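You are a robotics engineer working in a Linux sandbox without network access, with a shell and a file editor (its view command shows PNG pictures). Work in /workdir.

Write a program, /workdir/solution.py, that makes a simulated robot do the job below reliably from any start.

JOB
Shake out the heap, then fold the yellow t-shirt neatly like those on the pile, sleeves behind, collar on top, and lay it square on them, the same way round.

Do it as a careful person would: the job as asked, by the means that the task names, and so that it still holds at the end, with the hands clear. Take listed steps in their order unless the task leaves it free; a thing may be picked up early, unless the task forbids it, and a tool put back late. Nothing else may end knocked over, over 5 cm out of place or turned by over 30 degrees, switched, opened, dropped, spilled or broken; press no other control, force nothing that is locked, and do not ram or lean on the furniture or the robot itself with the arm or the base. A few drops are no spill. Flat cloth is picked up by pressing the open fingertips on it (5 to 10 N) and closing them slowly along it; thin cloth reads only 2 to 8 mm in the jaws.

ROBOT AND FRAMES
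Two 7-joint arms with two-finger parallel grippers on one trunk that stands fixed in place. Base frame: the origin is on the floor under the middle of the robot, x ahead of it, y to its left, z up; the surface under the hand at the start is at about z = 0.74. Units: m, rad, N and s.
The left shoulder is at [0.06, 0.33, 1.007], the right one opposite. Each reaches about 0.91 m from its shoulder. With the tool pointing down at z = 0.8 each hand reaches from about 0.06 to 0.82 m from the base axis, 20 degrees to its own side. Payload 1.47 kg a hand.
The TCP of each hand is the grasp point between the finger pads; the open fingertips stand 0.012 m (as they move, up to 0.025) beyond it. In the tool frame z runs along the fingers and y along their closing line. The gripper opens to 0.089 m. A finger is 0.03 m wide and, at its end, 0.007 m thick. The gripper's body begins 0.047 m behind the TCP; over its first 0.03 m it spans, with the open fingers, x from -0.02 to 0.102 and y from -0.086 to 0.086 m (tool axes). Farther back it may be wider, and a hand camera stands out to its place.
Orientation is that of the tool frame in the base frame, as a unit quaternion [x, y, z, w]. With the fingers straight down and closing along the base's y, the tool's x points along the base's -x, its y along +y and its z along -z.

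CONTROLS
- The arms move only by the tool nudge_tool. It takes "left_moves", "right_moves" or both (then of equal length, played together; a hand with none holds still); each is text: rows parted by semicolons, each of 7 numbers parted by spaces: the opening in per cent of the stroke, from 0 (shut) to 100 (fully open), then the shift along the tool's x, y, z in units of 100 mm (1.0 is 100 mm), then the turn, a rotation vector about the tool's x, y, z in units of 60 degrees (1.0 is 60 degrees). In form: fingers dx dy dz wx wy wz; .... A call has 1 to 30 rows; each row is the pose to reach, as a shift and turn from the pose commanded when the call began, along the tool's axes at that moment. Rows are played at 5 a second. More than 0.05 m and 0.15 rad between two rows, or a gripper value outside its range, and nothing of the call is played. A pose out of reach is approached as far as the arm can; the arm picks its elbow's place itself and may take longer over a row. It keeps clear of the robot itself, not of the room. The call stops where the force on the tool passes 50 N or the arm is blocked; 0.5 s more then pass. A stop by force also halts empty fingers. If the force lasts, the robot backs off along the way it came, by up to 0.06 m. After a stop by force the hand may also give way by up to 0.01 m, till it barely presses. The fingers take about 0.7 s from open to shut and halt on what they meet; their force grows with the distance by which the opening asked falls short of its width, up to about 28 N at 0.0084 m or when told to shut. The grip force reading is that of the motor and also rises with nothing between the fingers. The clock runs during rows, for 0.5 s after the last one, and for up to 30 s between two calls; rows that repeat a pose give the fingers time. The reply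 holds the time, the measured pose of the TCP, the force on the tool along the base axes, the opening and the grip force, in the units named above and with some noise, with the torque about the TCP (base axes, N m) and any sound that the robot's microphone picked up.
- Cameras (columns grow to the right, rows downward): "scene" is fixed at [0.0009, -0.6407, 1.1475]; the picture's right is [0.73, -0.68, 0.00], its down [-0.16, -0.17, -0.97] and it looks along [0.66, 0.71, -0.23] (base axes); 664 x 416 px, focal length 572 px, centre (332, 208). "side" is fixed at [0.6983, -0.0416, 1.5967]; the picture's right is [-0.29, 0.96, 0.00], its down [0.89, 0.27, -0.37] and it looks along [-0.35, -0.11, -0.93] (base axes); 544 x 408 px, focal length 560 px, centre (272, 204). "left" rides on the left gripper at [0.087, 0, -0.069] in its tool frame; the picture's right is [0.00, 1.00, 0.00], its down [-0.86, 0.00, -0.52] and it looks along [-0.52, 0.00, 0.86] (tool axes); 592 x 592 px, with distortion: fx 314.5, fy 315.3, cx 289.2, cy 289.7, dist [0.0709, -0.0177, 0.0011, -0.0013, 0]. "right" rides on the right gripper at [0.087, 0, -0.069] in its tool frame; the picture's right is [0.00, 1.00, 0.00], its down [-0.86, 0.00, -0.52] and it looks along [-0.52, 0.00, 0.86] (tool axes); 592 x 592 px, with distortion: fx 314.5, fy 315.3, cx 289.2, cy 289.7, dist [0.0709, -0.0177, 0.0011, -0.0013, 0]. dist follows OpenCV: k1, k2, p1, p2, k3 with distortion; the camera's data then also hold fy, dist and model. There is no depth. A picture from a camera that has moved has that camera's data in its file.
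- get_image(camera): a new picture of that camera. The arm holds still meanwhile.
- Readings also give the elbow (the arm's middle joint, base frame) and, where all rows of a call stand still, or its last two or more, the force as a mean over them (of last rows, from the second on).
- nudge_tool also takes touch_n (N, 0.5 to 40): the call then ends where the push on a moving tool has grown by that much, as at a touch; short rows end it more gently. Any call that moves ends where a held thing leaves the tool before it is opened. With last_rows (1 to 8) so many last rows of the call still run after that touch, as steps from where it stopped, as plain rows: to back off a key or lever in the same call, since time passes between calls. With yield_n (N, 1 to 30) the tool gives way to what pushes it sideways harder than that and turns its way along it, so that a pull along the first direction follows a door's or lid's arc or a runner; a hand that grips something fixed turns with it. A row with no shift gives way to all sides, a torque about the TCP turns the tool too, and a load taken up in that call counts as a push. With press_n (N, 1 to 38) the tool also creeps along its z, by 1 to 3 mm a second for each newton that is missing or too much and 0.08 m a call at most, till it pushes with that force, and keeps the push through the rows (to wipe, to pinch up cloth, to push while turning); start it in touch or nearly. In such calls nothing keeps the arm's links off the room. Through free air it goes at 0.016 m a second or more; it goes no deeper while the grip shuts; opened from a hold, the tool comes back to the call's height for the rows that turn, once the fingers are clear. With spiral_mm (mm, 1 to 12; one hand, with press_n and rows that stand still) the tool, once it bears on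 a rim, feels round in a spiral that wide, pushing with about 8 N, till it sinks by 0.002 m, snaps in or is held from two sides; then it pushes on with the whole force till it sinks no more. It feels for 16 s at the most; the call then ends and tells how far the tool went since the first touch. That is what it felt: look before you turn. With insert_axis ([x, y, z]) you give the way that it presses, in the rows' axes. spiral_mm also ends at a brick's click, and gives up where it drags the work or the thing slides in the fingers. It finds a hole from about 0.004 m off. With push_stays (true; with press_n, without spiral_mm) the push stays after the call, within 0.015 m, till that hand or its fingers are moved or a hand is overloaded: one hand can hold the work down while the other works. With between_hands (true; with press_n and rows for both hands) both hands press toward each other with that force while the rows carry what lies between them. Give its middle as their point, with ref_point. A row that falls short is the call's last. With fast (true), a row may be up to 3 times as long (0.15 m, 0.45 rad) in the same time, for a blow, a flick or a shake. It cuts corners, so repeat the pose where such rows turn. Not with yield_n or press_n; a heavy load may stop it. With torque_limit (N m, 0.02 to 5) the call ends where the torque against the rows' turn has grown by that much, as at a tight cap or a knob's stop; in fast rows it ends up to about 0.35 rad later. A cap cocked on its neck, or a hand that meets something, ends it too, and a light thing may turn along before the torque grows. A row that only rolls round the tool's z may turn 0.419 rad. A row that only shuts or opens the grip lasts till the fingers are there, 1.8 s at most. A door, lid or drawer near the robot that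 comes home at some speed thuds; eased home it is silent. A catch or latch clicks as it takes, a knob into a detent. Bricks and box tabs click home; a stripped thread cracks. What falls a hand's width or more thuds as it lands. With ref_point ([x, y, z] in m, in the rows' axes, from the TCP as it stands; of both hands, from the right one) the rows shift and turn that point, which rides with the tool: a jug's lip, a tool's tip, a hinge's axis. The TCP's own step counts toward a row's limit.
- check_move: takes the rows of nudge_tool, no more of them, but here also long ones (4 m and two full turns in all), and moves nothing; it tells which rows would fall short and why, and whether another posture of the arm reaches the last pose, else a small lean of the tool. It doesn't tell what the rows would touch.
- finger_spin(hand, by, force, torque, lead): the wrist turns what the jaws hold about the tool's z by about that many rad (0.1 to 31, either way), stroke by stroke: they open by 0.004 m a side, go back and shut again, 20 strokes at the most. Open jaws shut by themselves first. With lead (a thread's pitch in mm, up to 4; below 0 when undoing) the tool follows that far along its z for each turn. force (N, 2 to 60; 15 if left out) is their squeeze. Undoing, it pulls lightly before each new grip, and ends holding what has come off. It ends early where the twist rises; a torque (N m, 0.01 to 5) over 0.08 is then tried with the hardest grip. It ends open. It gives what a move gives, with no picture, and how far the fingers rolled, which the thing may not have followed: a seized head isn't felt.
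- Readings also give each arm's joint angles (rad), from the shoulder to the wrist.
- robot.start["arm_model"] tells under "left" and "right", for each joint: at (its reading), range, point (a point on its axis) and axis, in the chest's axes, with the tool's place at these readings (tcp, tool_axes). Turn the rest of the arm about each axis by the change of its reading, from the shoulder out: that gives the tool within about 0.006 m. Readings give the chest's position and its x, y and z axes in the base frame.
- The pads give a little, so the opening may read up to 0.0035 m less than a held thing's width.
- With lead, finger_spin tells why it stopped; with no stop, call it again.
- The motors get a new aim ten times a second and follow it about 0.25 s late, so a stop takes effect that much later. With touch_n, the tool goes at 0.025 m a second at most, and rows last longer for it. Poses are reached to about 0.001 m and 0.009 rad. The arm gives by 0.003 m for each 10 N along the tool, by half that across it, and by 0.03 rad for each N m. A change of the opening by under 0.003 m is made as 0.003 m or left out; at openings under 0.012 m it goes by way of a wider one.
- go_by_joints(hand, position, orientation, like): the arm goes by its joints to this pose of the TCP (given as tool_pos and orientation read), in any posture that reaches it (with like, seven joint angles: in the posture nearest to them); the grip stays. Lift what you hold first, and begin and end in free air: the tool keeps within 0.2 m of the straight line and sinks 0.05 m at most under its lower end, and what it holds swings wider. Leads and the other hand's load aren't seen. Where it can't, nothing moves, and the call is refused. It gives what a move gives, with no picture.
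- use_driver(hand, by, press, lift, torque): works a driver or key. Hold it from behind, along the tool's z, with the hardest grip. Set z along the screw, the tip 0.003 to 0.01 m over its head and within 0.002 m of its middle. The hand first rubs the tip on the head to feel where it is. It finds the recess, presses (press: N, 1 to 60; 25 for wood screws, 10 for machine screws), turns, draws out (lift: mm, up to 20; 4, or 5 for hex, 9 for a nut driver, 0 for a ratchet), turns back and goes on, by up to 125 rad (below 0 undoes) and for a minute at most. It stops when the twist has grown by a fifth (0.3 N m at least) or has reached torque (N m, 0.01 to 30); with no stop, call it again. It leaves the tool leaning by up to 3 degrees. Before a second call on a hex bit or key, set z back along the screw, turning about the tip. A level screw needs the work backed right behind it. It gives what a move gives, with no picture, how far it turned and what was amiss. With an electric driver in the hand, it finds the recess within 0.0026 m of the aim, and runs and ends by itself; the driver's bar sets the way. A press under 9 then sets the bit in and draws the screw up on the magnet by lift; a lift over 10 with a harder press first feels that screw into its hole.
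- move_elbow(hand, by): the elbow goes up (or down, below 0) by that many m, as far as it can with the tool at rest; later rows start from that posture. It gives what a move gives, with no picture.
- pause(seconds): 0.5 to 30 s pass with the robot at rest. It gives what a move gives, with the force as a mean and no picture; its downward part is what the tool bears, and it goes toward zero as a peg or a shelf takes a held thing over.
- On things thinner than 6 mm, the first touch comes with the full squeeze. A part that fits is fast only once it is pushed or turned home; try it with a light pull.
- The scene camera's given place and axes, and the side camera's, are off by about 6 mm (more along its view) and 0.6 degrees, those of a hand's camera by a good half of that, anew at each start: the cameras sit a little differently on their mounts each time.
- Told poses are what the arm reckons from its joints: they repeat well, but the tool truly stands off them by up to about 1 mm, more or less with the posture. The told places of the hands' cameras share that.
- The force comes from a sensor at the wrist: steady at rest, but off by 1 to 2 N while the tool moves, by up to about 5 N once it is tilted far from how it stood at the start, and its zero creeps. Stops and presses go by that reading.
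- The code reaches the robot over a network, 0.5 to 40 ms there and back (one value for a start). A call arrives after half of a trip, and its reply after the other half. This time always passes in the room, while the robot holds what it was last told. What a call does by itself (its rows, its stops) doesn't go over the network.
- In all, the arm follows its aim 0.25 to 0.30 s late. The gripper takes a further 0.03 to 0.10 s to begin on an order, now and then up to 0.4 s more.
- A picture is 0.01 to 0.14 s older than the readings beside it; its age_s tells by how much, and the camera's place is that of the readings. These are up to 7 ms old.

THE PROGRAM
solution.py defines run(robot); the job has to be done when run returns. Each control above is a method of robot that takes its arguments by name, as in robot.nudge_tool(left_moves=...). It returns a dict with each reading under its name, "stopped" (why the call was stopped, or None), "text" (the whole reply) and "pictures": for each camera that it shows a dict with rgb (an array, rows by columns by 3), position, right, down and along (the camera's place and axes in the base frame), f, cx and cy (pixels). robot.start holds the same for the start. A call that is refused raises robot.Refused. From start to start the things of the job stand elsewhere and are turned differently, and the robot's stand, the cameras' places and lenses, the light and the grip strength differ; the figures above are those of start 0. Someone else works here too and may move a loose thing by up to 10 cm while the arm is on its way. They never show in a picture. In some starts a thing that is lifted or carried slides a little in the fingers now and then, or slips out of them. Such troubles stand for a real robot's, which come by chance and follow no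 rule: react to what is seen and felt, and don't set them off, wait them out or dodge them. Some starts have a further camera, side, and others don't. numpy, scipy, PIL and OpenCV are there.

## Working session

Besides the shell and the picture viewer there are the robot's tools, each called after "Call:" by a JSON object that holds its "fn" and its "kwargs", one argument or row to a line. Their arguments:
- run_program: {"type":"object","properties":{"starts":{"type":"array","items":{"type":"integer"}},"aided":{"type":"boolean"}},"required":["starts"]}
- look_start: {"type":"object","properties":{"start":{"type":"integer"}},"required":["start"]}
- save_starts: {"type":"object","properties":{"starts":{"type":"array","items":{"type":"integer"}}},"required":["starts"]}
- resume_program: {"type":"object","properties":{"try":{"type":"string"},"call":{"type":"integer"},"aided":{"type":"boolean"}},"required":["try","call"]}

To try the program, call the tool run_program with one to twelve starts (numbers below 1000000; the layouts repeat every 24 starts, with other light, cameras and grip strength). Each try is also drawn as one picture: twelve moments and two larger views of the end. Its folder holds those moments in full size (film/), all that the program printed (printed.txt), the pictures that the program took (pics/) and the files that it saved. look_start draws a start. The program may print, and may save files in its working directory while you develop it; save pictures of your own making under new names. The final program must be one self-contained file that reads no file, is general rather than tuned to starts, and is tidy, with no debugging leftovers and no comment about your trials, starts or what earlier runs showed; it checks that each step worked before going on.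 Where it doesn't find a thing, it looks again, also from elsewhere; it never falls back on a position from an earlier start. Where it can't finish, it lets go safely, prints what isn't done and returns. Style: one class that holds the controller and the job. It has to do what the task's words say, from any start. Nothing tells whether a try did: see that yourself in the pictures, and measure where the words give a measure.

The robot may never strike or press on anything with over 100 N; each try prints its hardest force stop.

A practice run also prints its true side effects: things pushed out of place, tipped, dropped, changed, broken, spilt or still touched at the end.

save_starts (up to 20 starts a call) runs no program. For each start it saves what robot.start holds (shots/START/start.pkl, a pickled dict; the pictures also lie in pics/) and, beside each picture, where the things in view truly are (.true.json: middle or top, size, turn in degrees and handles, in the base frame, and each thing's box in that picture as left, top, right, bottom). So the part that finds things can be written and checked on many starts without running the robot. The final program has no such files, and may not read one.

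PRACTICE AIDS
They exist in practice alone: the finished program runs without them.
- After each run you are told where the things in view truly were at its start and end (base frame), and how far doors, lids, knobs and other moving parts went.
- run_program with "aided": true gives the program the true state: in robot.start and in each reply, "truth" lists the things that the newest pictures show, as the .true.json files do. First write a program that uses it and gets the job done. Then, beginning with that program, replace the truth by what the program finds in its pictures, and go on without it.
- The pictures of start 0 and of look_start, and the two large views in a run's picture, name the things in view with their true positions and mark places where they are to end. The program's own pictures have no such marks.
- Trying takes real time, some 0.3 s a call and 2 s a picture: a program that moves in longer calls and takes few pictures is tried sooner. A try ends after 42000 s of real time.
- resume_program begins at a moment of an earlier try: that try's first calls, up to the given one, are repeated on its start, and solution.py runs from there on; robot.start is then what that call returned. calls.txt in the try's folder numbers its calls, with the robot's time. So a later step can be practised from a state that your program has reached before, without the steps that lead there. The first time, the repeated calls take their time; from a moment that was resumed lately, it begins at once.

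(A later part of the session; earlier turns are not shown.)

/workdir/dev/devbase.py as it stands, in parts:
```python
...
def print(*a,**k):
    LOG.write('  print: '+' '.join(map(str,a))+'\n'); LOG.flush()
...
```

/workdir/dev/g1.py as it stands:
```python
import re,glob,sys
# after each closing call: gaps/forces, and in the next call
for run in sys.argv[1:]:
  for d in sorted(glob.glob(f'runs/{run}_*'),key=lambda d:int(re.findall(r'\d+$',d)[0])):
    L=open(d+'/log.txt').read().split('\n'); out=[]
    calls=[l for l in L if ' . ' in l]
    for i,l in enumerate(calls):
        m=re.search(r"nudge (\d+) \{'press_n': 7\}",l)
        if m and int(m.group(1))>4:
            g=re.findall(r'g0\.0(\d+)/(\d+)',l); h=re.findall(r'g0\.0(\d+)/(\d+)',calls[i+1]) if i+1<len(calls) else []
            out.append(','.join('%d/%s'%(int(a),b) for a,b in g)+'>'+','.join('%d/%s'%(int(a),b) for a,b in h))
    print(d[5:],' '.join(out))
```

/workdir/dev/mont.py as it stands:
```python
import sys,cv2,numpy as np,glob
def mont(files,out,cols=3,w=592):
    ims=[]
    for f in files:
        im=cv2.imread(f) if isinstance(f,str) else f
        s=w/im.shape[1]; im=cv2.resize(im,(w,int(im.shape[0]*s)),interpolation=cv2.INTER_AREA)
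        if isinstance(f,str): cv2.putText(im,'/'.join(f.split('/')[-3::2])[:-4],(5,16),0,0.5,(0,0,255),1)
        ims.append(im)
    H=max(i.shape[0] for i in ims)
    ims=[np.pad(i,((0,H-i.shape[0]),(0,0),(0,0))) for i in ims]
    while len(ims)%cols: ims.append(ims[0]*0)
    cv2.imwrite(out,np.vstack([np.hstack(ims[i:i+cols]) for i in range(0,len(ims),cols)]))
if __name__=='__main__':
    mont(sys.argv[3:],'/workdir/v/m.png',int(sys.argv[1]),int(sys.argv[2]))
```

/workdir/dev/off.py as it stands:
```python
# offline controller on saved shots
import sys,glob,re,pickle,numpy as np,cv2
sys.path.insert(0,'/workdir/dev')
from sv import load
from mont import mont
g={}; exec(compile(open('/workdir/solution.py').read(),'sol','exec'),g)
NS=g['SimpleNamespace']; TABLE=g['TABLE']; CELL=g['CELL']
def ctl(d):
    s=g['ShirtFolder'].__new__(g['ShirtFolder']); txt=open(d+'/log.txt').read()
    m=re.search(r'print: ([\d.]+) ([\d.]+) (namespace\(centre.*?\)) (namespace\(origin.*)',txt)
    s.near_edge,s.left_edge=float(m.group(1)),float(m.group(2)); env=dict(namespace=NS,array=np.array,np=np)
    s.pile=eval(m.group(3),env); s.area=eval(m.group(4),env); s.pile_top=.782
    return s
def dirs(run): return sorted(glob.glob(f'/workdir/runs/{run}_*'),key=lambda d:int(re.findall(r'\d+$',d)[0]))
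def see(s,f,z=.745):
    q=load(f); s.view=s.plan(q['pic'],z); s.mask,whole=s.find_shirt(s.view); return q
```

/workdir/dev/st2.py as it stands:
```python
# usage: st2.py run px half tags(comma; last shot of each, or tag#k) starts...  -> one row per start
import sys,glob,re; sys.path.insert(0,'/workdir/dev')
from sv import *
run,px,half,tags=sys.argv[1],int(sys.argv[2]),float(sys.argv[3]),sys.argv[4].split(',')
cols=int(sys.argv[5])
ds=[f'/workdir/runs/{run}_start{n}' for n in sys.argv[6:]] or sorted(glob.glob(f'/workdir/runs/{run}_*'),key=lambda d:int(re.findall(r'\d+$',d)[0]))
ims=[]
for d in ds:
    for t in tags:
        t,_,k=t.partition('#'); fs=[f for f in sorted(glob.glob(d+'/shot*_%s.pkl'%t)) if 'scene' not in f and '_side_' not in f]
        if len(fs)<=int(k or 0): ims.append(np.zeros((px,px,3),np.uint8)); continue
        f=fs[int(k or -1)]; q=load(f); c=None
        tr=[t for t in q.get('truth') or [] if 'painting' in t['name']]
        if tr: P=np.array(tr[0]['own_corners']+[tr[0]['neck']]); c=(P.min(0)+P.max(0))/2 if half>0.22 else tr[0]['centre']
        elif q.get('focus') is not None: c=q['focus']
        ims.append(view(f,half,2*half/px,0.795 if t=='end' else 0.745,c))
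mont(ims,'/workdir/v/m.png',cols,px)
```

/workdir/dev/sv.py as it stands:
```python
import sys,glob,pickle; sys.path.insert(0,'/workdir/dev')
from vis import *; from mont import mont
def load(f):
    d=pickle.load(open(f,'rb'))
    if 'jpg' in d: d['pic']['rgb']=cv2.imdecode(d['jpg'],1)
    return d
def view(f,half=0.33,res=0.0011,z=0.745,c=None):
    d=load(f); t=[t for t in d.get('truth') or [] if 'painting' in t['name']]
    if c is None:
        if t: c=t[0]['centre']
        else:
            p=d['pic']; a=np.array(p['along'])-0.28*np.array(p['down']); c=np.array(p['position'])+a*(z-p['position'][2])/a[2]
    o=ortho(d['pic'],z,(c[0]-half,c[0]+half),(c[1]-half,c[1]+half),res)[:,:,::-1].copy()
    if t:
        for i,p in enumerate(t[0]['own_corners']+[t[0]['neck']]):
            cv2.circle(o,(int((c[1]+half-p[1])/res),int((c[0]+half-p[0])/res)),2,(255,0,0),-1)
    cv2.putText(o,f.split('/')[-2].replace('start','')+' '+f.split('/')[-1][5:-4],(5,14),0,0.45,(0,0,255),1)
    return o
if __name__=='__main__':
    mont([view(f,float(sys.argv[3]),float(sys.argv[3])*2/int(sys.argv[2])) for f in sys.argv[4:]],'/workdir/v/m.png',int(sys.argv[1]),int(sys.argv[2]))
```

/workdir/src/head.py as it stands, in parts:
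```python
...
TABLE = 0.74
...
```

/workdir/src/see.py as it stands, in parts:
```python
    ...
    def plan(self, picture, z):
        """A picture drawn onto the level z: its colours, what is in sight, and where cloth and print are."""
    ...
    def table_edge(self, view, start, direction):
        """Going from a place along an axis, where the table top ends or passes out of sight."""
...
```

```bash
        for x, y, turn in itertools.product(np.arange(-0.1, 0.03, 0.01), np.arange(-0.2, 0.05, 0.01), np.arange(-0.4, 0.21, 0.1)):
            frame = SimpleNamespace(origin=now.origin + [x, y], up=self.heading(self.bearing(now.up) + turn))
            rim = self.in_frame(frame, *np.meshgrid(np.linspace(-0.23, 0.23, 9), (-0.1, 0.1))).reshape(-1, 2)
            room = np.r_[rim[:, 0].min() - self.near_edge - 0.02, self.pile_distance(rim).min() - 0.03, frame.origin[0] - 0.5]
            cost = 10 * np.maximum(-room, 0).sum() + 3 * max(too_far(frame), 0) + np.hypot(x, y) + 0.12 * abs(turn)
            if cost < best:
                best, goal = cost, frame
        self.drag(now.origin, goal.origin, self.bearing(goal.up) - self.bearing(now.up), now.up, self.P['drag'])
        self.look(self.in_frame(goal, -0.07))
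        return self.square_up(self.mask, SimpleNamespace(origin=self.in_frame(goal, -strip.length / 2), up=goal.up), 0.06, 0.34)

    def take_shoulders(self, strip, attempt):
        """Pinch the strip's end on both sides of the collar; for each hand its place in the frame, or None."""
        catch, span = self.P['catch'] + (0.0, 0.007, -0.003, 0.012)[attempt], SPAN - (0.0, 0.0, 0.008, 0.004)[attempt]
        middle = self.in_frame(strip, strip.length / 2)
        spots = {hand: np.array([strip.length / 2 - catch + self.extent(self.mask, middle, strip.up, SIDE[hand] * (
            span + np.linspace(-0.01, 0.01, 7))), SIDE[hand] * span]) for hand in HANDS}
        rolls = {hand: abs(self.bearing(strip.up) + SIDE[hand] * np.pi / 2
                           - self.bearing(self.outward(hand, self.in_frame(strip, *spots[hand])))) for hand in HANDS}
        inward = max(HANDS, key=rolls.get) if max(rolls.values()) > 2.2 else None
        self.splay = {hand: 0.3 if hand == inward else 0.1 for hand in HANDS}
        self.facing = {hand: SIDE[hand] * np.pi / 2 * (-1 if hand == inward else 1) for hand in HANDS}
        grips = {hand: self.grip(hand, self.in_frame(strip, *spots[hand]), strip.up, self.heading(self.bearing(strip.up) + self.facing[hand]),
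                                 splay=-self.splay[hand] * SIDE[hand] * self.across(strip.up), roll_limit=2.8,
                                 opening=(catch + 0.02) / STROKE, tilt=0.04) for hand in HANDS}
        print('spots', spots, strip)
        return spots if self.pinch(grips, 0.006) else None

    def fold_half(self, strip):
        """With both hands, lay the shoulders onto the hem; the frame of the packet."""
        for attempt in range(4):
            strip = self.square_up(self.mask, strip, 0.06, 0.34)
            spots = self.take_shoulders(strip, attempt)
            if spots:
                break
            self.look(self.in_frame(strip, 0.1))
        else:
            raise RuntimeError('the shoulders would not be taken')
        ways = {}
        for hand, (start, side) in spots.items():
            span = 2 * start - strip.length + self.P['over']
            ways[hand] = [self.holding(hand, strip, start - share * span, side, TABLE + 0.02 + 0.9 * rise * span) for share, rise in ARC]
        self.carry(ways, 0.16)
        self.let_go(HANDS, dict.fromkeys(HANDS, -self.P['sweep'] * strip.up))
        return self.look_at_packet(self.in_frame(strip, 0.1), -strip.up)

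    def look_at_packet(self, place, up):
        self.look(place, 1.22, 0.3, TABLE + 0.012)
        packet = self.find_packet(self.mask, up)
        print('packet', packet)
        return packet

    # ---- stacking ----

    def turning_place(self):
        """Where the packet's middle is to lie once it is turned: clear of the pile and in reach of both hands."""
        best, place = np.inf, None
        for along, side, turn in itertools.product(np.arange(0.08, 0.31, 0.02), np.arange(-0.2, 0.17, 0.02), np.arange(-0.4, 0.41, 0.1)):
            frame = SimpleNamespace(origin=self.in_frame(self.area, along, side), up=self.heading(self.bearing(self.area.up) + turn))
            room = np.array([frame.origin[0] - self.near_edge, self.left_edge - frame.origin[1], self.pile_distance(frame.origin)]) - 0.17
            distances = np.array([np.linalg.norm(self.in_frame(frame, 0.045, SIDE[hand] * 0.06) - SHOULDER[hand][:2]) for hand in HANDS])
            cost = (10 * np.maximum(-room, 0).sum() + 2 * np.maximum(np.abs(distances - 0.55) - 0.18, 0).sum() + 0.3 * abs(side)
                    + 0.3 * abs(along - 0.12) + 0.03 * abs(self.wrap(self.bearing(frame.up) - self.bearing(self.pile.up))) + 0.06 * abs(turn))
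            if cost < best:
                best, place = cost, frame
        return place

    def turn_round(self, packet):
        """Turn the packet on the table until its collar points away, like those on the pile; its frame then."""
        goal = self.turning_place()
        for _ in range(4):
            if packet.up @ goal.up > 0.85:
                return packet
            turn = self.wrap(self.bearing(goal.up) - self.bearing(packet.up))
            line = packet.up if self.P['along'] else self.across(packet.up)
            self.drag(self.in_frame(packet, packet.length / 2), goal.origin, 1.05 * turn, line, self.P['force'], self.P['open'])
            packet = self.look_at_packet(goal.origin + [0.02, 0.0], goal.up)
        raise RuntimeError('the folded shirt would not turn')

    def take_sides(self, packet, along, attempt):
        """Pinch all layers of the packet at both sides; half of the hands' distance and their middle, or None."""
        catch, tilt = self.P['scatch'] + 0.004 * attempt, self.P['stilt']
        grips, sides = {}, {}
        for hand in HANDS:
            aside = SIDE[hand] * self.across(packet.up)
            sides[hand] = SIDE[hand] * (self.extent(self.mask, self.in_frame(packet, along), aside, np.linspace(-0.015, 0.015, 7)) - catch)
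            grips[hand] = self.grip(hand, self.in_frame(packet, along, sides[hand]), aside, packet.up,
                                    opening=(catch + 0.018) / STROKE, tilt=tilt)
        self.facing, self.splay = dict.fromkeys(HANDS, 0.0), dict.fromkeys(HANDS, tilt)
        print('sides', sides, [grip.cost for grip in grips.values()])
        return sides if self.pinch(grips, 0.012) else None

    def stack(self, packet):
        """Carry the packet by its sides and lay it on the pile, the fold first."""
        P = self.P
        for attempt in range(4):
            self.look_at_pile()
            drop = P['share'] * packet.length
            sides = self.take_sides(packet, drop, attempt)
            if sides:
                break
            packet = self.look_at_packet(self.in_frame(packet, 0.12), packet.up)
        else:
            raise RuntimeError('the folded shirt would not be taken')
        pile, top = self.pile, self.pile_top
        half, middle = (sides['left'] - sides['right']) / 2 + P['taut'], (sides['left'] + sides['right']) / 2
        start = SimpleNamespace(origin=self.in_frame(packet, 0.0, middle), up=packet.up)
        goal = SimpleNamespace(origin=pile.centre + (P['ahead'] - packet.length / 2) * pile.up + middle * self.across(pile.up), up=pile.up)
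        pitch = P['pitch']
        self.carry(self.pair(start, half, [(drop - 0.004, TABLE + 0.04, pitch / 2), (0.75 * drop, TABLE + 0.6 * drop, pitch),
                                           (0.5 * drop, top + drop + 0.03, pitch)]), 0.15)
        self.carry(self.pair(goal, half, [(0.4 * drop, top + drop + 0.02, pitch)]), 0.2, 2)
        self.hook()
        self.carry(self.pair(goal, half, [(0.45 * drop, top + 0.85 * drop, pitch), (0.75 * drop, top + 0.55 * drop, pitch),
                                          (0.97 * drop, top + 0.035, pitch), (drop, top + 0.014, 0.0)]), 0.1)
        self.hook()
        self.let_go(HANDS, {hand: 0.03 * SIDE[hand] * self.across(goal.up) for hand in HANDS}, 40.0)

    # ---- the job ----

    def fold_and_stack(self, place):
        for _ in range(self.P['rounds']):
            try:
                strip = self.bring_in_reach(self.fold_sides(self.spread(place)))
                self.stack(self.turn_round(self.fold_half(strip)))
                return
            except RuntimeError as trouble:
                print(f'Starting over: {trouble}.')
                self.put_down()
                place = self.in_frame(self.area, 0.2)
        raise LookupError('the shirt is not folded and not on the pile')

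    def work(self):
        try:
            place = self.locate(self.survey())
            self.calibrate('right', self.pile.centre, 1.2, self.pile_top)
            self.look_at_pile()
            self.fold_and_stack(place)
        except (LookupError, self.robot.Refused) as trouble:
            print(f'Not done: {trouble}.')
            self.put_down()
        self.travel({hand: self.parked(hand) for hand in HANDS})
E
python3 - <<'E'
import re
p='/workdir/src/head.py'; s=open(p).read()
s=s.replace("# The path of a fold","# Where the hands' cameras look over the table from: x, y to each side, and a shift of both.\nOUTLOOKS = ((0.53, 0.24, 0.0), (0.6, 0.22, -0.12), (0.5, 0.24, 0.14), (0.44, 0.36, 0.0))\n# The path of a fold")
s=s.replace("        self.camera_error =","        self.area = SimpleNamespace(origin=np.array([0.3, 0.0]), up=np.array([1.0, 0.0]))\n        self.view = self.mask = self.facing = self.splay = None\n        self.camera_error =")
open(p,'w').write(s)
p='/workdir/src/see.py'; s=open(p).read()
s=s.replace('''        """Going from a place along an axis, where the table top ends."""''','''        """Going from a place along an axis, where the table top ends or passes out of sight."""''')
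s=s.replace('''        found = np.flatnonzero(strength > 0.13)
        return None if len(found) == 0 else start + steps[found[0] + 1] * direction''','''        ends = (strength > 0.13) | ~self.sample(view.seen, start + steps[2:, None] * direction)
        return start + steps[np.argmax(np.r_[ends, True]) + 1] * direction''')
open(p,'w').write(s)
E
cat > dev/e13.py <<'E'
KEYS=@KEYS@
ORDER=[0,1,2,3,5,8,10,12,13,14,19,20]
class Dev(ShirtFolder):
    def hook(s):
        s.robot.tag='hang'; s.robot.get_image(camera='scene')
    def picture(s,hand):
        f=sys._getframe(1); names=[]
        while f: names.append(f.f_code.co_name); f=f.f_back
        for key,tag in (('overview','over'),('calibrate','cal'),('look_at_pile','pile'),('spread','lay'),('fold_side','side'),('bring_in_reach','moved'),('turn_round','turned'),('stack','again'),('look_at_packet','half'),('fold_half','side'),('work','end')):
            if key in names: s.robot.tag=tag; break
        return super().picture(hand)
    def survey(s):
        r=super().survey(); print(s.near_edge,s.left_edge,s.pile,s.area)
        n=min(KEYS,key=lambda n:np.linalg.norm(np.array(KEYS[n])-s.pile.centre)); i=ORDER.index(n) if n in ORDER else n%12
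        s.P=dict(rounds=1,hem_in=0.003,sleeve_in=[0.003,0.007][i//3%2],drag=6.,catch=0.033,over=0.037,sweep=[0.02,0.03][i%2],scatch=0.033,stilt=0.38,taut=0.004,ahead=0.0,share=[0.66,0.74][i//2%2],pitch=[0.0,0.3][(i+i//4)%2])
        s.P.update(dict(zip(('force','open','along'),[(3.5,100.,0),(8.,65.,0),(4.,70.,0),(4.,100.,1),(4.,75.,1),(2.5,80.,0)][i%6])))
        print('layout',n,i,s.P); return r
    def work(s):
        super().work()
        print(s.camera_error,s.pile); s.view_from('right',s.pile.centre,1.2,0.25,0.8); s.robot.get_image(camera='scene')
E
head -c 400 dev/keys.txt; python3 - <<'E'
p='/workdir/dev/fake.py'; s=open(p).read()
a=s.index("    def shirt(s):"); b=s.index("    def get_image")
s=s[:a]+'''    def shirt(s):
        tag=s.dev.robot.tag; D=s.dev; s.up=False; k=s.count
        if tag=='over' or k['shake_by_corners']==0:
            c=np.array(L[s.n]['heap'][0]['own_corners'])[2:,:2]; u=c[0]-c[1]; u/=np.linalg.norm(u); return c.mean(0)+[.01,0]+HEAP@np.array([[u[1],-u[0]],u])
        if k['shake_by_hem']==0: return D.in_frame(D.area,.03+SH['lay1'][:,0],SH['lay1'][:,1])
        if k['take_shoulders']==0:
            if s.dragged is not None: return D.in_frame(s.dragged,SH['side'][:,0]-.22,SH['side'][:,1])
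            sh=SH[['lay2','hem-1','hem1','side-1','side1'][min(k['fold_over'],4)]]; return D.in_frame(D.area,sh[:,0],sh[:,1])
        if tag=='half':
            F=s.dragged or SimpleNamespace(origin=D.in_frame(D.area,.22),up=D.area.up); s.dragged=None
            return D.in_frame(F,.22-SH['half'][:,0],SH['half'][:,1])
        if k['take_sides']==0: return D.in_frame(s.dragged,SH['half'][:,0]-.33,SH['half'][:,1])
'''+s[b:]
a=s.index("    bir=g['Dev']"); b=s.index("g['Dev'].__init__=hook")
s=s[:a]+'''    m.count=collections.Counter(); m.dragged=None
    def counted(name):
        f=getattr(g['Dev'],name)
        def w(self,*a,**k):
            r=f(self,*a,**k); m.count[name]+=1
            if name=='drag':
                up=self.area.up if m.count['take_shoulders']==0 else self.turning_place().up
                m.dragged=SimpleNamespace(origin=a[1],up=self.heading(self.bearing(up)+a[2]*(m.count['take_shoulders']==0)))
            return r
        setattr(g['Dev'],name,w)
    for name in('shake_by_corners','shake_by_hem','fold_over','take_shoulders','take_sides','drag'): counted(name)
    '''+s[b:]
s=s.replace("import cv2,os","import cv2,os,collections\nfrom types import SimpleNamespace").replace("if '>>' in l or 'drag' in l","if '>>' in l or 'Not done' in l or 'Starting' in l or 'sides' in l")
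open(p,'w').write(s)
E
dev/build.sh e13; cd dev; time OMP_NUM_THREADS=1 python3 fake.py 0 1 2 3 5 8 10 12 13 14 19 20
```

```text
{0: [0.646, -0.321], 1: [0.613, -0.133], 2: [0.654, 0.011], 3: [0.655, -0.157], 4: [0.505, -0.189], 5: [0.713, -0.182], 6: [0.713, -0.176], 7: [0.655, -0.275], 8: [0.538, 0.064], 9: [0.559, -0.308], 10: [0.602, 0.001], 11: [0.59, -0.236], 12: [0.642, -0.446], 13: [0.592, -0.341], 14: [0.762, -0.161], 15: [0.656, -0.321], 16: [0.58, -0.237], 17: [0.621, -0.286], 18: [0.692, -0.215], 19: [0.742, -0.0 t=249 calls=132 clear=0.019 [123, 124, 125] area (array([0.33, 0.06]), 0)
  print: sides {'left': np.float64(0.057999999999999996), 'right': np.float64(-0.059)} [np.float64(0.0), np.float64(0.0)]
1 t=258 calls=141 clear=0.016 [132, 133, 134, 135, 136] area (array([0.31, 0.24]), 0)
  print: sides {'left': np.float64(0.057999999999999996), 'right': np.float64(-0.059)} [np.float64(0.0), np.float64(0.0)]
2 t=256 calls=139 clear=0.017 [130, 131, 132, 133, 134] area (array([0.32, 0.46]), -23)
  print: sides {'left': np.float64(0.057999999999999996), 'right': np.float64(-0.056999999999999995)} [np.float64(0.0), np.float64(0.0)]
3 t=252 calls=137 clear=0.018 [128, 129, 130, 131] area (array([0.33, 0.23]), 0)
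  print: sides {'left': np.float64(0.057999999999999996), 'right': np.float64(-0.059)} [np.float64(0.0), np.float64(0.0)]
5 t=246 calls=132 clear=0.018 [123, 124, 125, 126] area (array([0.31, 0.22]), -11)
  print: sides {'left': np.float64(0.057999999999999996), 'right': np.float64(-0.059)} [np.float64(0.0), np.float64(0.0)]
8 t=258 calls=141 clear=0.006 [132, 133, 134, 135, 136] area (array([0.35, 0.54]), -20)
  print: sides {'left': np.float64(0.057999999999999996), 'right': np.float64(-0.057999999999999996)} [np.float64(0.0), np.float64(0.0)]
10 t=259 calls=141 clear=0.018 [132, 133, 134, 135, 136] area (array([0.32, 0.45]), -11)
  print: sides {'left': np.float64(0.057999999999999996), 'right': np.float64(-0.059)} [np.float64(0.0), np.float64(0.0)]
12 t=255 calls=134 clear=0.019 [125, 126] area (array([ 0.33, -0.05]), 0)
  print: sides {'left': np.float64(0.057999999999999996), 'right': np.float64(-0.059)} [np.float64(0.0), np.float64(0.0)]
13 t=256 calls=136 clear=0.019 [127, 128, 129] area (array([0.36, 0.03]), 0)
  print: sides {'left': np.float64(0.057999999999999996), 'right': np.float64(-0.059)} [np.float64(0.0), np.float64(0.0)]
14 t=240 calls=128 clear=0.012 [119, 120, 121, 122] area (array([0.33, 0.18]), 0)
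  print: sides {'left': np.float64(0.057999999999999996), 'right': np.float64(-0.059)} [np.float64(0.0), np.float64(0.0)]
19 t=247 calls=132 clear=0.019 [123, 124, 125] area (array([0.32, 0.2 ]), 0)
  print: sides {'left': np.float64(0.057999999999999996), 'right': np.float64(-0.059)} [np.float64(0.0), np.float64(0.0)]
20 t=252 calls=134 clear=0.010 [125, 126, 127, 128] area (array([0.32, 0.09]), 0)
  print: sides {'left': np.float64(0.057999999999999996), 'right': np.float64(-0.059)} [np.float64(0.0), np.float64(0.0)]
real	0m43.732s
user	1m20.552s
sys	0m1.132s
```

```bash
cd /workdir/dev; cat > f2.py <<'E'
from off import *
for run in sys.argv[1:]:
  for d in dirs(run):
    s=ctl(d); n0,l0=s.near_edge,s.left_edge; s.near_edge,s.left_edge=0.,1.
    P={h:load(sorted(glob.glob(d+f'/shot*_{h}_over.pkl'))[0])['pic'] for h in('left','right')}
    s.left_edge=s.table_edge(s.plan(P['left'],TABLE),np.array([0.6,0.1]),np.array([0,1.0]))[1]
    s.near_edge=s.table_edge(s.plan(P['right'],TABLE),np.array([0.45,-0.24]),np.array([-1.0,0]))[0]
    if abs(n0-s.near_edge)+abs(l0-s.left_edge)>0.003: print(d[-12:],n0,l0,s.near_edge,s.left_edge)
print('ok')
E
python3 f2.py 017 018
```

```text
ok
```

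Call:
{"fn": "run_program", "kwargs": {
  "starts": [120,121,122,123,125,128,130,132,133,134,139,140],
  "aided": true
}}

```text
start 120: the program ran to its end; ended at 311 s after 162 calls; force stops 0; side effects: none; picture: runs/021_start120/film.png
truly, at the start (base frame, m): yellow painting t-shirt middle [0.581, -0.052, 0.772], its own corners (two of the hem, then the upper outer ends) [[0.66, -0.063, 0.741], [0.587, -0.057, 0.741], [0.551, 0.054, 0.741], [0.621, -0.138, 0.741]], the middle of its top edge [0.503, -0.015, 0.745], 21% lying open; folded yellow t-shirt middle [0.646, -0.321, 0.771], turned -99.0 degrees; folded yellow t-shirt middle [0.656, -0.324, 0.75], turned -101.0 degrees; white wavy ring middle [0.59, -0.567, 0.745], turned -38.0 degrees
truly, at the end (base frame, m): yellow painting t-shirt middle [0.637, -0.303, 0.796], its own corners (two of the hem, then the upper outer ends) [[0.754, -0.276, 0.791], [0.724, -0.339, 0.791], [0.621, -0.301, 0.795], [0.619, -0.263, 0.792]], the middle of its top edge [0.742, -0.319, 0.788], 26% lying open; folded yellow t-shirt middle [0.649, -0.301, 0.771], turned -97.0 degrees; folded yellow t-shirt middle [0.657, -0.316, 0.75], turned -100.0 degrees; white wavy ring middle [0.59, -0.567, 0.745], turned -38.0 degrees

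start 121: the program ran to its end; ended at 295 s after 168 calls; force stops 0; side effects: none; picture: runs/021_start121/film.png
truly, at the start (base frame, m): yellow painting t-shirt middle [0.463, 0.067, 0.772], its own corners (two of the hem, then the upper outer ends) [[0.542, 0.062, 0.741], [0.469, 0.063, 0.741], [0.426, 0.172, 0.741], [0.508, -0.016, 0.741]], the middle of its top edge [0.382, 0.1, 0.745], 21% lying open; folded yellow t-shirt middle [0.613, -0.133, 0.771], turned -107.0 degrees; folded yellow t-shirt middle [0.623, -0.132, 0.75], turned -109.0 degrees; white wavy ring middle [0.54, -0.367, 0.745], turned -38.0 degrees; white wavy ring middle [0.66, -0.367, 0.745], turned -83.0 degrees
truly, at the end (base frame, m): yellow painting t-shirt middle [0.601, -0.127, 0.795], its own corners (two of the hem, then the upper outer ends) [[0.708, -0.119, 0.795], [0.688, -0.175, 0.791], [0.569, -0.133, 0.799], [0.612, -0.177, 0.801]], the middle of its top edge [0.709, -0.167, 0.787], 26% lying open; folded yellow t-shirt middle [0.613, -0.133, 0.771], turned -107.0 degrees; folded yellow t-shirt middle [0.623, -0.132, 0.75], turned -109.0 degrees; white wavy ring middle [0.54, -0.367, 0.745], turned -38.0 degrees

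start 122: the program ran to its end; ended at 418 s after 214 calls; force stops 0; side effects: none; picture: runs/021_start122/film.png
truly, at the start (base frame, m): yellow painting t-shirt middle [0.519, 0.292, 0.772], its own corners (two of the hem, then the upper outer ends) [[0.594, 0.268, 0.741], [0.524, 0.287, 0.741], [0.508, 0.403, 0.741], [0.542, 0.201, 0.741]], the middle of its top edge [0.449, 0.343, 0.745], 21% lying open; folded yellow t-shirt middle [0.654, 0.011, 0.771], turned -114.0 degrees
truly, at the end (base frame, m): yellow painting t-shirt middle [0.638, 0.052, 0.794], its own corners (two of the hem, then the upper outer ends) [[0.75, 0.022, 0.794], [0.647, 0.161, 0.741], [0.592, -0.032, 0.793], [0.627, 0.052, 0.798]], the middle of its top edge [0.684, -0.026, 0.794], 27% lying open; folded yellow t-shirt middle [0.654, 0.011, 0.771], turned -114.0 degrees; folded yellow t-shirt middle [0.664, 0.016, 0.75], turned -116.0 degrees; white wavy ring middle [0.54, -0.218, 0.745], turned -38.0 degrees; white wavy ring middle [0.66, -0.217, 0.745], turned -83.0 degrees

start 123: the program ran to its end; ended at 345 s after 181 calls; force stops 0; side effects: none; picture: runs/021_start123/film.png
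truly, at the start (base frame, m): yellow painting t-shirt middle [0.518, 0.137, 0.772], its own corners (two of the hem, then the upper outer ends) [[0.593, 0.109, 0.741], [0.523, 0.131, 0.741], [0.513, 0.247, 0.741], [0.538, 0.044, 0.741]], the middle of its top edge [0.451, 0.191, 0.745], 20% lying open; folded yellow t-shirt middle [0.655, -0.157, 0.771], turned -93.0 degrees; folded yellow t-shirt middle [0.665, -0.158, 0.75], turned -96.0 degrees; white wavy ring middle [0.59, -0.367, 0.745], turned -38.0 degrees
truly, at the end (base frame, m): yellow painting t-shirt middle [0.546, 0.229, 0.748], its own corners (two of the hem, then the upper outer ends) [[0.328, 0.197, 0.755], [0.336, 0.253, 0.75], [0.627, 0.25, 0.76], [0.626, 0.193, 0.76]], the middle of its top edge [0.725, 0.252, 0.742], 49% lying open; folded yellow t-shirt middle [0.655, -0.157, 0.771], turned -93.0 degrees; folded yellow t-shirt middle [0.665, -0.158, 0.75], turned -96.0 degrees; white wavy ring middle [0.59, -0.367, 0.745], turned -38.0 degrees; white wavy ring middle [0.71, -0.367, 0.745], turned -83.0 degrees

start 125: the program ran to its end; ended at 292 s after 162 calls; force stops 0; side effects: none; picture: runs/021_start125/film.png
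truly, at the start (base frame, m): yellow painting t-shirt middle [0.483, 0.07, 0.772], its own corners (two of the hem, then the upper outer ends) [[0.562, 0.063, 0.741], [0.489, 0.066, 0.741], [0.448, 0.175, 0.741], [0.526, -0.014, 0.741]], the middle of its top edge [0.403, 0.105, 0.745], 21% lying open
truly, at the end (base frame, m): yellow painting t-shirt middle [0.709, -0.178, 0.794], its own corners (two of the hem, then the upper outer ends) [[0.819, -0.182, 0.792], [0.781, -0.246, 0.79], [0.721, -0.167, 0.795], [0.701, -0.213, 0.806]], the middle of its top edge [0.811, -0.198, 0.79], 28% lying open; folded yellow t-shirt middle [0.714, -0.182, 0.771], turned -107.0 degrees; folded yellow t-shirt middle [0.723, -0.18, 0.75], turned -110.0 degrees; white wavy ring middle [0.66, -0.417, 0.745], turned -83.0 degrees; white wavy ring middle [0.54, -0.417, 0.745], turned -38.0 degrees

start 128: the program ran to its end; ended at 323 s after 174 calls; force stops 0; side effects: none; picture: runs/021_start128/film.png
truly, at the start (base frame, m): yellow painting t-shirt middle [0.565, 0.359, 0.772], its own corners (two of the hem, then the upper outer ends) [[0.643, 0.375, 0.741], [0.573, 0.357, 0.741], [0.502, 0.45, 0.741], [0.631, 0.291, 0.741]], the middle of its top edge [0.479, 0.369, 0.745], 20% lying open; folded yellow t-shirt middle [0.538, 0.064, 0.771], turned -69.0 degrees; folded yellow t-shirt middle [0.546, 0.072, 0.75], turned -72.0 degrees; white wavy ring middle [0.59, -0.168, 0.745], turned -38.0 degrees
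truly, at the end (base frame, m): yellow painting t-shirt middle [0.527, 0.062, 0.797], its own corners (two of the hem, then the upper outer ends) [[0.6, 0.131, 0.791], [0.621, 0.083, 0.791], [0.478, 0.011, 0.794], [0.521, 0.047, 0.799]], the middle of its top edge [0.628, 0.095, 0.796], 25% lying open; folded yellow t-shirt middle [0.538, 0.064, 0.771], turned -69.0 degrees; folded yellow t-shirt middle [0.546, 0.072, 0.75], turned -72.0 degrees

start 130: the program ran to its end; ended at 307 s after 170 calls; force stops 0; side effects: none; picture: runs/021_start130/film.png
truly, at the start (base frame, m): yellow painting t-shirt middle [0.463, 0.297, 0.772], its own corners (two of the hem, then the upper outer ends) [[0.54, 0.278, 0.741], [0.469, 0.292, 0.741], [0.446, 0.406, 0.741], [0.493, 0.207, 0.741]], the middle of its top edge [0.39, 0.344, 0.745], 20% lying open; folded yellow t-shirt middle [0.602, 0.001, 0.771], turned -100.0 degrees; folded yellow t-shirt middle [0.612, -0.002, 0.75], turned -102.0 degrees; white wavy ring middle [0.54, -0.218, 0.745], turned -38.0 degrees; white wavy ring middle [0.66, -0.217, 0.745], turned -83.0 degrees
truly, at the end (base frame, m): yellow painting t-shirt middle [0.591, 0.006, 0.795], its own corners (two of the hem, then the upper outer ends) [[0.702, 0.006, 0.794], [0.679, -0.044, 0.79], [0.551, 0.015, 0.799], [0.573, 0.046, 0.799]], the middle of its top edge [0.698, -0.025, 0.793], 26% lying open; folded yellow t-shirt middle [0.602, 0.001, 0.771], turned -100.0 degrees; folded yellow t-shirt middle [0.612, -0.002, 0.75], turned -102.0 degrees; white wavy ring middle [0.54, -0.218, 0.745], turned -38.0 degrees; white wavy ring middle [0.66, -0.217, 0.745], turned -83.0 degrees

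start 132: the program ran to its end; ended at 419 s after 222 calls; force stops 0; side effects: none; picture: runs/021_start132/film.png
truly, at the start (base frame, m): yellow painting t-shirt middle [0.63, -0.202, 0.772], its own corners (two of the hem, then the upper outer ends) [[0.706, -0.224, 0.741], [0.635, -0.207, 0.741], [0.617, -0.092, 0.741], [0.656, -0.293, 0.741]], the middle of its top edge [0.559, -0.152, 0.745], 20% lying open; folded yellow t-shirt middle [0.642, -0.446, 0.771], turned -73.0 degrees
truly, at the end (base frame, m): yellow painting t-shirt middle [0.636, -0.443, 0.796], its own corners (two of the hem, then the upper outer ends) [[0.713, -0.364, 0.795], [0.745, -0.447, 0.793], [0.617, -0.483, 0.796], [0.646, -0.457, 0.806]], the middle of its top edge [0.729, -0.42, 0.788], 26% lying open; folded yellow t-shirt middle [0.642, -0.446, 0.771], turned -73.0 degrees; folded yellow t-shirt middle [0.651, -0.435, 0.75], turned -76.0 degrees; white wavy ring middle [0.59, -0.668, 0.745], turned -38.0 degrees; white wavy ring middle [0.71, -0.667, 0.745], turned -83.0 degrees

start 133: the program ran to its end; ended at 311 s after 161 calls; force stops 0; side effects: none; picture: runs/021_start133/film.png
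truly, at the start (base frame, m): yellow painting t-shirt middle [0.56, -0.119, 0.772], its own corners (two of the hem, then the upper outer ends) [[0.637, -0.099, 0.741], [0.567, -0.121, 0.741], [0.493, -0.031, 0.741], [0.628, -0.184, 0.741]], the middle of its top edge [0.473, -0.112, 0.745], 20% lying open; folded yellow t-shirt middle [0.592, -0.341, 0.771], turned -105.0 degrees
truly, at the end (base frame, m): yellow painting t-shirt middle [0.588, -0.337, 0.794], its own corners (two of the hem, then the upper outer ends) [[0.706, -0.321, 0.791], [0.676, -0.401, 0.791], [0.565, -0.356, 0.791], [0.593, -0.287, 0.791]], the middle of its top edge [0.679, -0.381, 0.788], 28% lying open; folded yellow t-shirt middle [0.592, -0.34, 0.771], turned -105.0 degrees; folded yellow t-shirt middle [0.602, -0.34, 0.75], turned -107.0 degrees; white wavy ring middle [0.64, -0.568, 0.745], turned -38.0 degrees

start 134: the program ran to its end; ended at 288 s after 158 calls; force stops 0; side effects: none; picture: runs/021_start134/film.png
truly, at the start (base frame, m): yellow painting t-shirt middle [0.596, 0.123, 0.772], its own corners (two of the hem, then the upper outer ends) [[0.671, 0.098, 0.741], [0.601, 0.117, 0.741], [0.586, 0.233, 0.741], [0.618, 0.031, 0.741]], the middle of its top edge [0.526, 0.174, 0.745], 21% lying open; white wavy ring middle [0.59, -0.367, 0.745], turned -38.0 degrees; folded yellow t-shirt middle [0.762, -0.161, 0.771], turned -61.0 degrees; folded yellow t-shirt middle [0.768, -0.157, 0.75], turned -64.0 degrees
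truly, at the end (base frame, m): yellow painting t-shirt middle [0.751, -0.169, 0.794], its own corners (two of the hem, then the upper outer ends) [[0.821, -0.07, 0.802], [0.863, -0.146, 0.794], [0.734, -0.231, 0.79], [0.724, -0.165, 0.789]], the middle of its top edge [0.846, -0.129, 0.79], 27% lying open; folded yellow t-shirt middle [0.762, -0.161, 0.771], turned -61.0 degrees; folded yellow t-shirt middle [0.768, -0.157, 0.75], turned -64.0 degrees; white wavy ring middle [0.71, -0.367, 0.745], turned -83.0 degrees; white wavy ring middle [0.59, -0.367, 0.745], turned -38.0 degrees

start 139: the program ran to its end; ended at 325 s after 181 calls; force stops 0; side effects: none; picture: runs/021_start139/film.png
truly, at the start (base frame, m): yellow painting t-shirt middle [0.544, 0.034, 0.772], its own corners (two of the hem, then the upper outer ends) [[0.621, 0.015, 0.741], [0.55, 0.029, 0.741], [0.526, 0.143, 0.741], [0.574, -0.056, 0.741]], the middle of its top edge [0.471, 0.08, 0.745], 21% lying open
truly, at the end (base frame, m): yellow painting t-shirt middle [0.585, 0.202, 0.749], its own corners (two of the hem, then the upper outer ends) [[0.374, 0.182, 0.75], [0.379, 0.241, 0.758], [0.713, 0.212, 0.773], [0.676, 0.225, 0.76]], the middle of its top edge [0.771, 0.207, 0.742], 48% lying open; folded yellow t-shirt middle [0.742, -0.193, 0.771], turned -94.0 degrees; folded yellow t-shirt middle [0.752, -0.194, 0.75], turned -96.0 degrees; white wavy ring middle [0.64, -0.418, 0.745], turned -38.0 degrees; white wavy ring middle [0.76, -0.417, 0.745], turned -83.0 degrees

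start 140: the program ran to its end; ended at 313 s after 177 calls; force stops 0; side effects: none; picture: runs/021_start140/film.png
truly, at the start (base frame, m): yellow painting t-shirt middle [0.472, 0.013, 0.772], its own corners (two of the hem, then the upper outer ends) [[0.55, 0.027, 0.741], [0.479, 0.011, 0.741], [0.411, 0.106, 0.741], [0.536, -0.056, 0.741]], the middle of its top edge [0.386, 0.026, 0.745], 20% lying open; folded yellow t-shirt middle [0.544, -0.257, 0.771], turned -123.0 degrees; folded yellow t-shirt middle [0.552, -0.255, 0.75], turned -126.0 degrees; white wavy ring middle [0.54, -0.468, 0.745], turned -38.0 degrees
truly, at the end (base frame, m): yellow painting t-shirt middle [0.538, -0.245, 0.795], its own corners (two of the hem, then the upper outer ends) [[0.636, -0.29, 0.792], [0.603, -0.323, 0.79], [0.513, -0.251, 0.787], [0.529, -0.225, 0.799]], the middle of its top edge [0.624, -0.293, 0.792], 26% lying open; folded yellow t-shirt middle [0.544, -0.257, 0.771], turned -123.0 degrees; folded yellow t-shirt middle [0.552, -0.255, 0.75], turned -126.0 degrees; white wavy ring middle [0.54, -0.468, 0.745], turned -38.0 degrees
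```

```bash
cd /workdir; python3 dev/z2.py 021 400 4 end | cut -c1-100; cp v/m.png v/a.png; python3 dev/st2.py 021 330 0.16 'half,turned' 6; cp v/m.png v/b.png; for n in 120 121 122 123 125 128 130 132 133 134 139 140; do echo $n $(grep -h "layout" runs/021_start$n/log.txt | sed "s/.*rounds': 1,//; s/'//g") $(grep -c "print: lay " runs/021_start$n/log.txt) $(tail -1 runs/021_start$n/log.txt); grep -h "Starting\|Not done\|Traceback" runs/021_start$n/log.txt; done; python3 dev/g1.py 021
```

```text
{'name': 'yellow painting t-shirt', 'centre': [0.637, -0.303, 0.796], 'corners': [[0.537, -0.383, 0.
120 hem_in: 0.003, sleeve_in: 0.003, drag: 6.0, catch: 0.033, over: 0.037, sweep: 0.02, scatch: 0.033, stilt: 0.38, taut: 0.004, ahead: 0.0, share: 0.66, pitch: 0.0, force: 3.5, open: 100.0, along: 0} 2 [162 310.8|5028] end
121 hem_in: 0.003, sleeve_in: 0.003, drag: 6.0, catch: 0.033, over: 0.037, sweep: 0.03, scatch: 0.033, stilt: 0.38, taut: 0.004, ahead: 0.0, share: 0.66, pitch: 0.3, force: 8.0, open: 65.0, along: 0} 2 [168 295.2|5100] end
122 hem_in: 0.003, sleeve_in: 0.003, drag: 6.0, catch: 0.033, over: 0.037, sweep: 0.02, scatch: 0.033, stilt: 0.38, taut: 0.004, ahead: 0.0, share: 0.74, pitch: 0.0, force: 4.0, open: 70.0, along: 0} 2 [214 417.5|5891] end
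123 hem_in: 0.003, sleeve_in: 0.007, drag: 6.0, catch: 0.033, over: 0.037, sweep: 0.03, scatch: 0.033, stilt: 0.38, taut: 0.004, ahead: 0.0, share: 0.74, pitch: 0.3, force: 4.0, open: 100.0, along: 1} 2 [181 344.4|4835] end
  print: Starting over: the shoulders would not be taken.
  print: Not done: the shirt is not folded and not on the pile.
125 hem_in: 0.003, sleeve_in: 0.003, drag: 6.0, catch: 0.033, over: 0.037, sweep: 0.02, scatch: 0.033, stilt: 0.38, taut: 0.004, ahead: 0.0, share: 0.74, pitch: 0.3, force: 3.5, open: 100.0, along: 0} 2 [162 292.1|4784] end
128 hem_in: 0.003, sleeve_in: 0.007, drag: 6.0, catch: 0.033, over: 0.037, sweep: 0.03, scatch: 0.033, stilt: 0.38, taut: 0.004, ahead: 0.0, share: 0.66, pitch: 0.0, force: 2.5, open: 80.0, along: 0} 2 [174 322.7|5108] end
130 hem_in: 0.003, sleeve_in: 0.003, drag: 6.0, catch: 0.033, over: 0.037, sweep: 0.02, scatch: 0.033, stilt: 0.38, taut: 0.004, ahead: 0.0, share: 0.74, pitch: 0.3, force: 3.5, open: 100.0, along: 0} 2 [170 307.0|5055] end
132 hem_in: 0.003, sleeve_in: 0.003, drag: 6.0, catch: 0.033, over: 0.037, sweep: 0.03, scatch: 0.033, stilt: 0.38, taut: 0.004, ahead: 0.0, share: 0.74, pitch: 0.0, force: 8.0, open: 65.0, along: 0} 3 [222 419.0|5608] end
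133 hem_in: 0.003, sleeve_in: 0.003, drag: 6.0, catch: 0.033, over: 0.037, sweep: 0.02, scatch: 0.033, stilt: 0.38, taut: 0.004, ahead: 0.0, share: 0.66, pitch: 0.0, force: 4.0, open: 70.0, along: 0} 2 [161 310.6|4861] end
134 hem_in: 0.003, sleeve_in: 0.007, drag: 6.0, catch: 0.033, over: 0.037, sweep: 0.03, scatch: 0.033, stilt: 0.38, taut: 0.004, ahead: 0.0, share: 0.66, pitch: 0.3, force: 4.0, open: 100.0, along: 1} 2 [158 287.9|4897] end
139 hem_in: 0.003, sleeve_in: 0.007, drag: 6.0, catch: 0.033, over: 0.037, sweep: 0.02, scatch: 0.033, stilt: 0.38, taut: 0.004, ahead: 0.0, share: 0.74, pitch: 0.0, force: 4.0, open: 75.0, along: 1} 2 [181 324.8|4568] end
  print: Starting over: the shoulders would not be taken.
  print: Not done: the shirt is not folded and not on the pile.
140 hem_in: 0.003, sleeve_in: 0.007, drag: 6.0, catch: 0.033, over: 0.037, sweep: 0.03, scatch: 0.033, stilt: 0.38, taut: 0.004, ahead: 0.0, share: 0.74, pitch: 0.3, force: 2.5, open: 80.0, along: 0} 2 [177 312.5|4990] end
021_start120 48/28,70/13>48/28,67/12 29/28,48/4>29/28,45/4 48/3>32/28 26/28>26/28 38/4>26/28 45/4>26/28 51/6,19/28>48/4,19/28 70/25,70/12>67/24,67/11
021_start121 60/11,60/9>53/28,44/28 32/5,44/6>32/4,41/5 32/4>32/4 36/5>36/5 27/7>27/6 32/5>32/4 36/8,41/26>32/7,41/28 68/14,77/13>68/13,68/10
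021_start122 43/25,68/12>43/25,65/12 32/6,36/25>32/6,36/25 40/7>40/8 36/8>36/7 36/25>36/25 40/5>40/6 40/24,4/0>288/0,284/0 43/25,11/1>284/0,288/0 29/6,7/0>281/0,288/0 68/14,36/25>68/14,36/25 43/25,40/26>43/24,36/25
021_start123 37/25,59/8>37/26,47/25 43/4,28/25>40/2,28/25 43/4>19/25 47/3>25/25 19/25>19/25 53/6>43/4 53/5,0/20>285/0,279/0 59/9,0/21>288/0,279/0 25/25,0/20>285/0,279/0 68/8,0/21>285/0,279/0
021_start125 45/28,48/28>45/28,48/28 29/28,56/6>29/28,48/3 48/3>51/4 32/4>32/4 48/3>19/28 61/9>45/28 51/4,48/4>51/3,19/28 64/12,72/14>61/12,67/12
021_start128 44/22,28/5>44/22,28/4 36/8,40/9>36/7,36/8 32/4>32/4 36/4>32/4 32/2>32/3 28/4>28/4 28/5,24/3>28/5,24/3 72/19,68/13>64/18,68/12
021_start130 61/12,34/28>53/28,34/28 27/28,34/5>27/28,30/3 42/3>42/4 34/5>30/4 49/5>23/28 23/28>23/28 19/27,30/5>19/28,34/6 72/24,65/12>68/23,61/10
021_start132 40/5,76/11>40/5,68/10 24/28,44/8>24/28,40/8 40/7,44/7>40/7,40/6 36/4>36/3 32/5>32/5 24/28>24/28 36/3>24/28 28/5,0/23>280/0,280/0 44/6,0/22>280/0,280/0 0/22,0/23>280/0,280/0 44/23,52/7>44/28,48/7 76/14,76/15>72/15,68/13
021_start133 38/28,66/15>38/28,63/13 35/9,35/28>35/9,35/28 28/7>28/7 32/6>32/6 24/6>24/5 38/6>38/6 32/6,35/6>35/7,35/5 63/18,77/14>63/18,73/13
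021_start134 43/22,53/22>43/22,47/22 31/22,37/6>31/22,31/5 40/5>43/6 31/6>31/5 31/4>28/3 37/22>37/22 25/5,25/5>25/5,28/5 81/12,77/11>71/9,71/10
021_start139 53/27,49/28>53/28,49/28 42/9,49/8>34/8,42/6 30/4>30/3 30/5>30/5 34/10>34/10 42/9>34/9 42/10,0/1>289/0,281/0 34/28,11/0>285/0,281/0 23/4,19/2>285/0,285/0 46/28,0/0>285/0,281/0
021_start140 48/28,40/28>48/28,40/28 36/5,36/28>36/5,36/28 32/4>36/4 32/7>28/7 28/8>28/8 24/6>24/7 48/7,28/7>44/6,32/8 72/12,40/5>68/11,40/4
```

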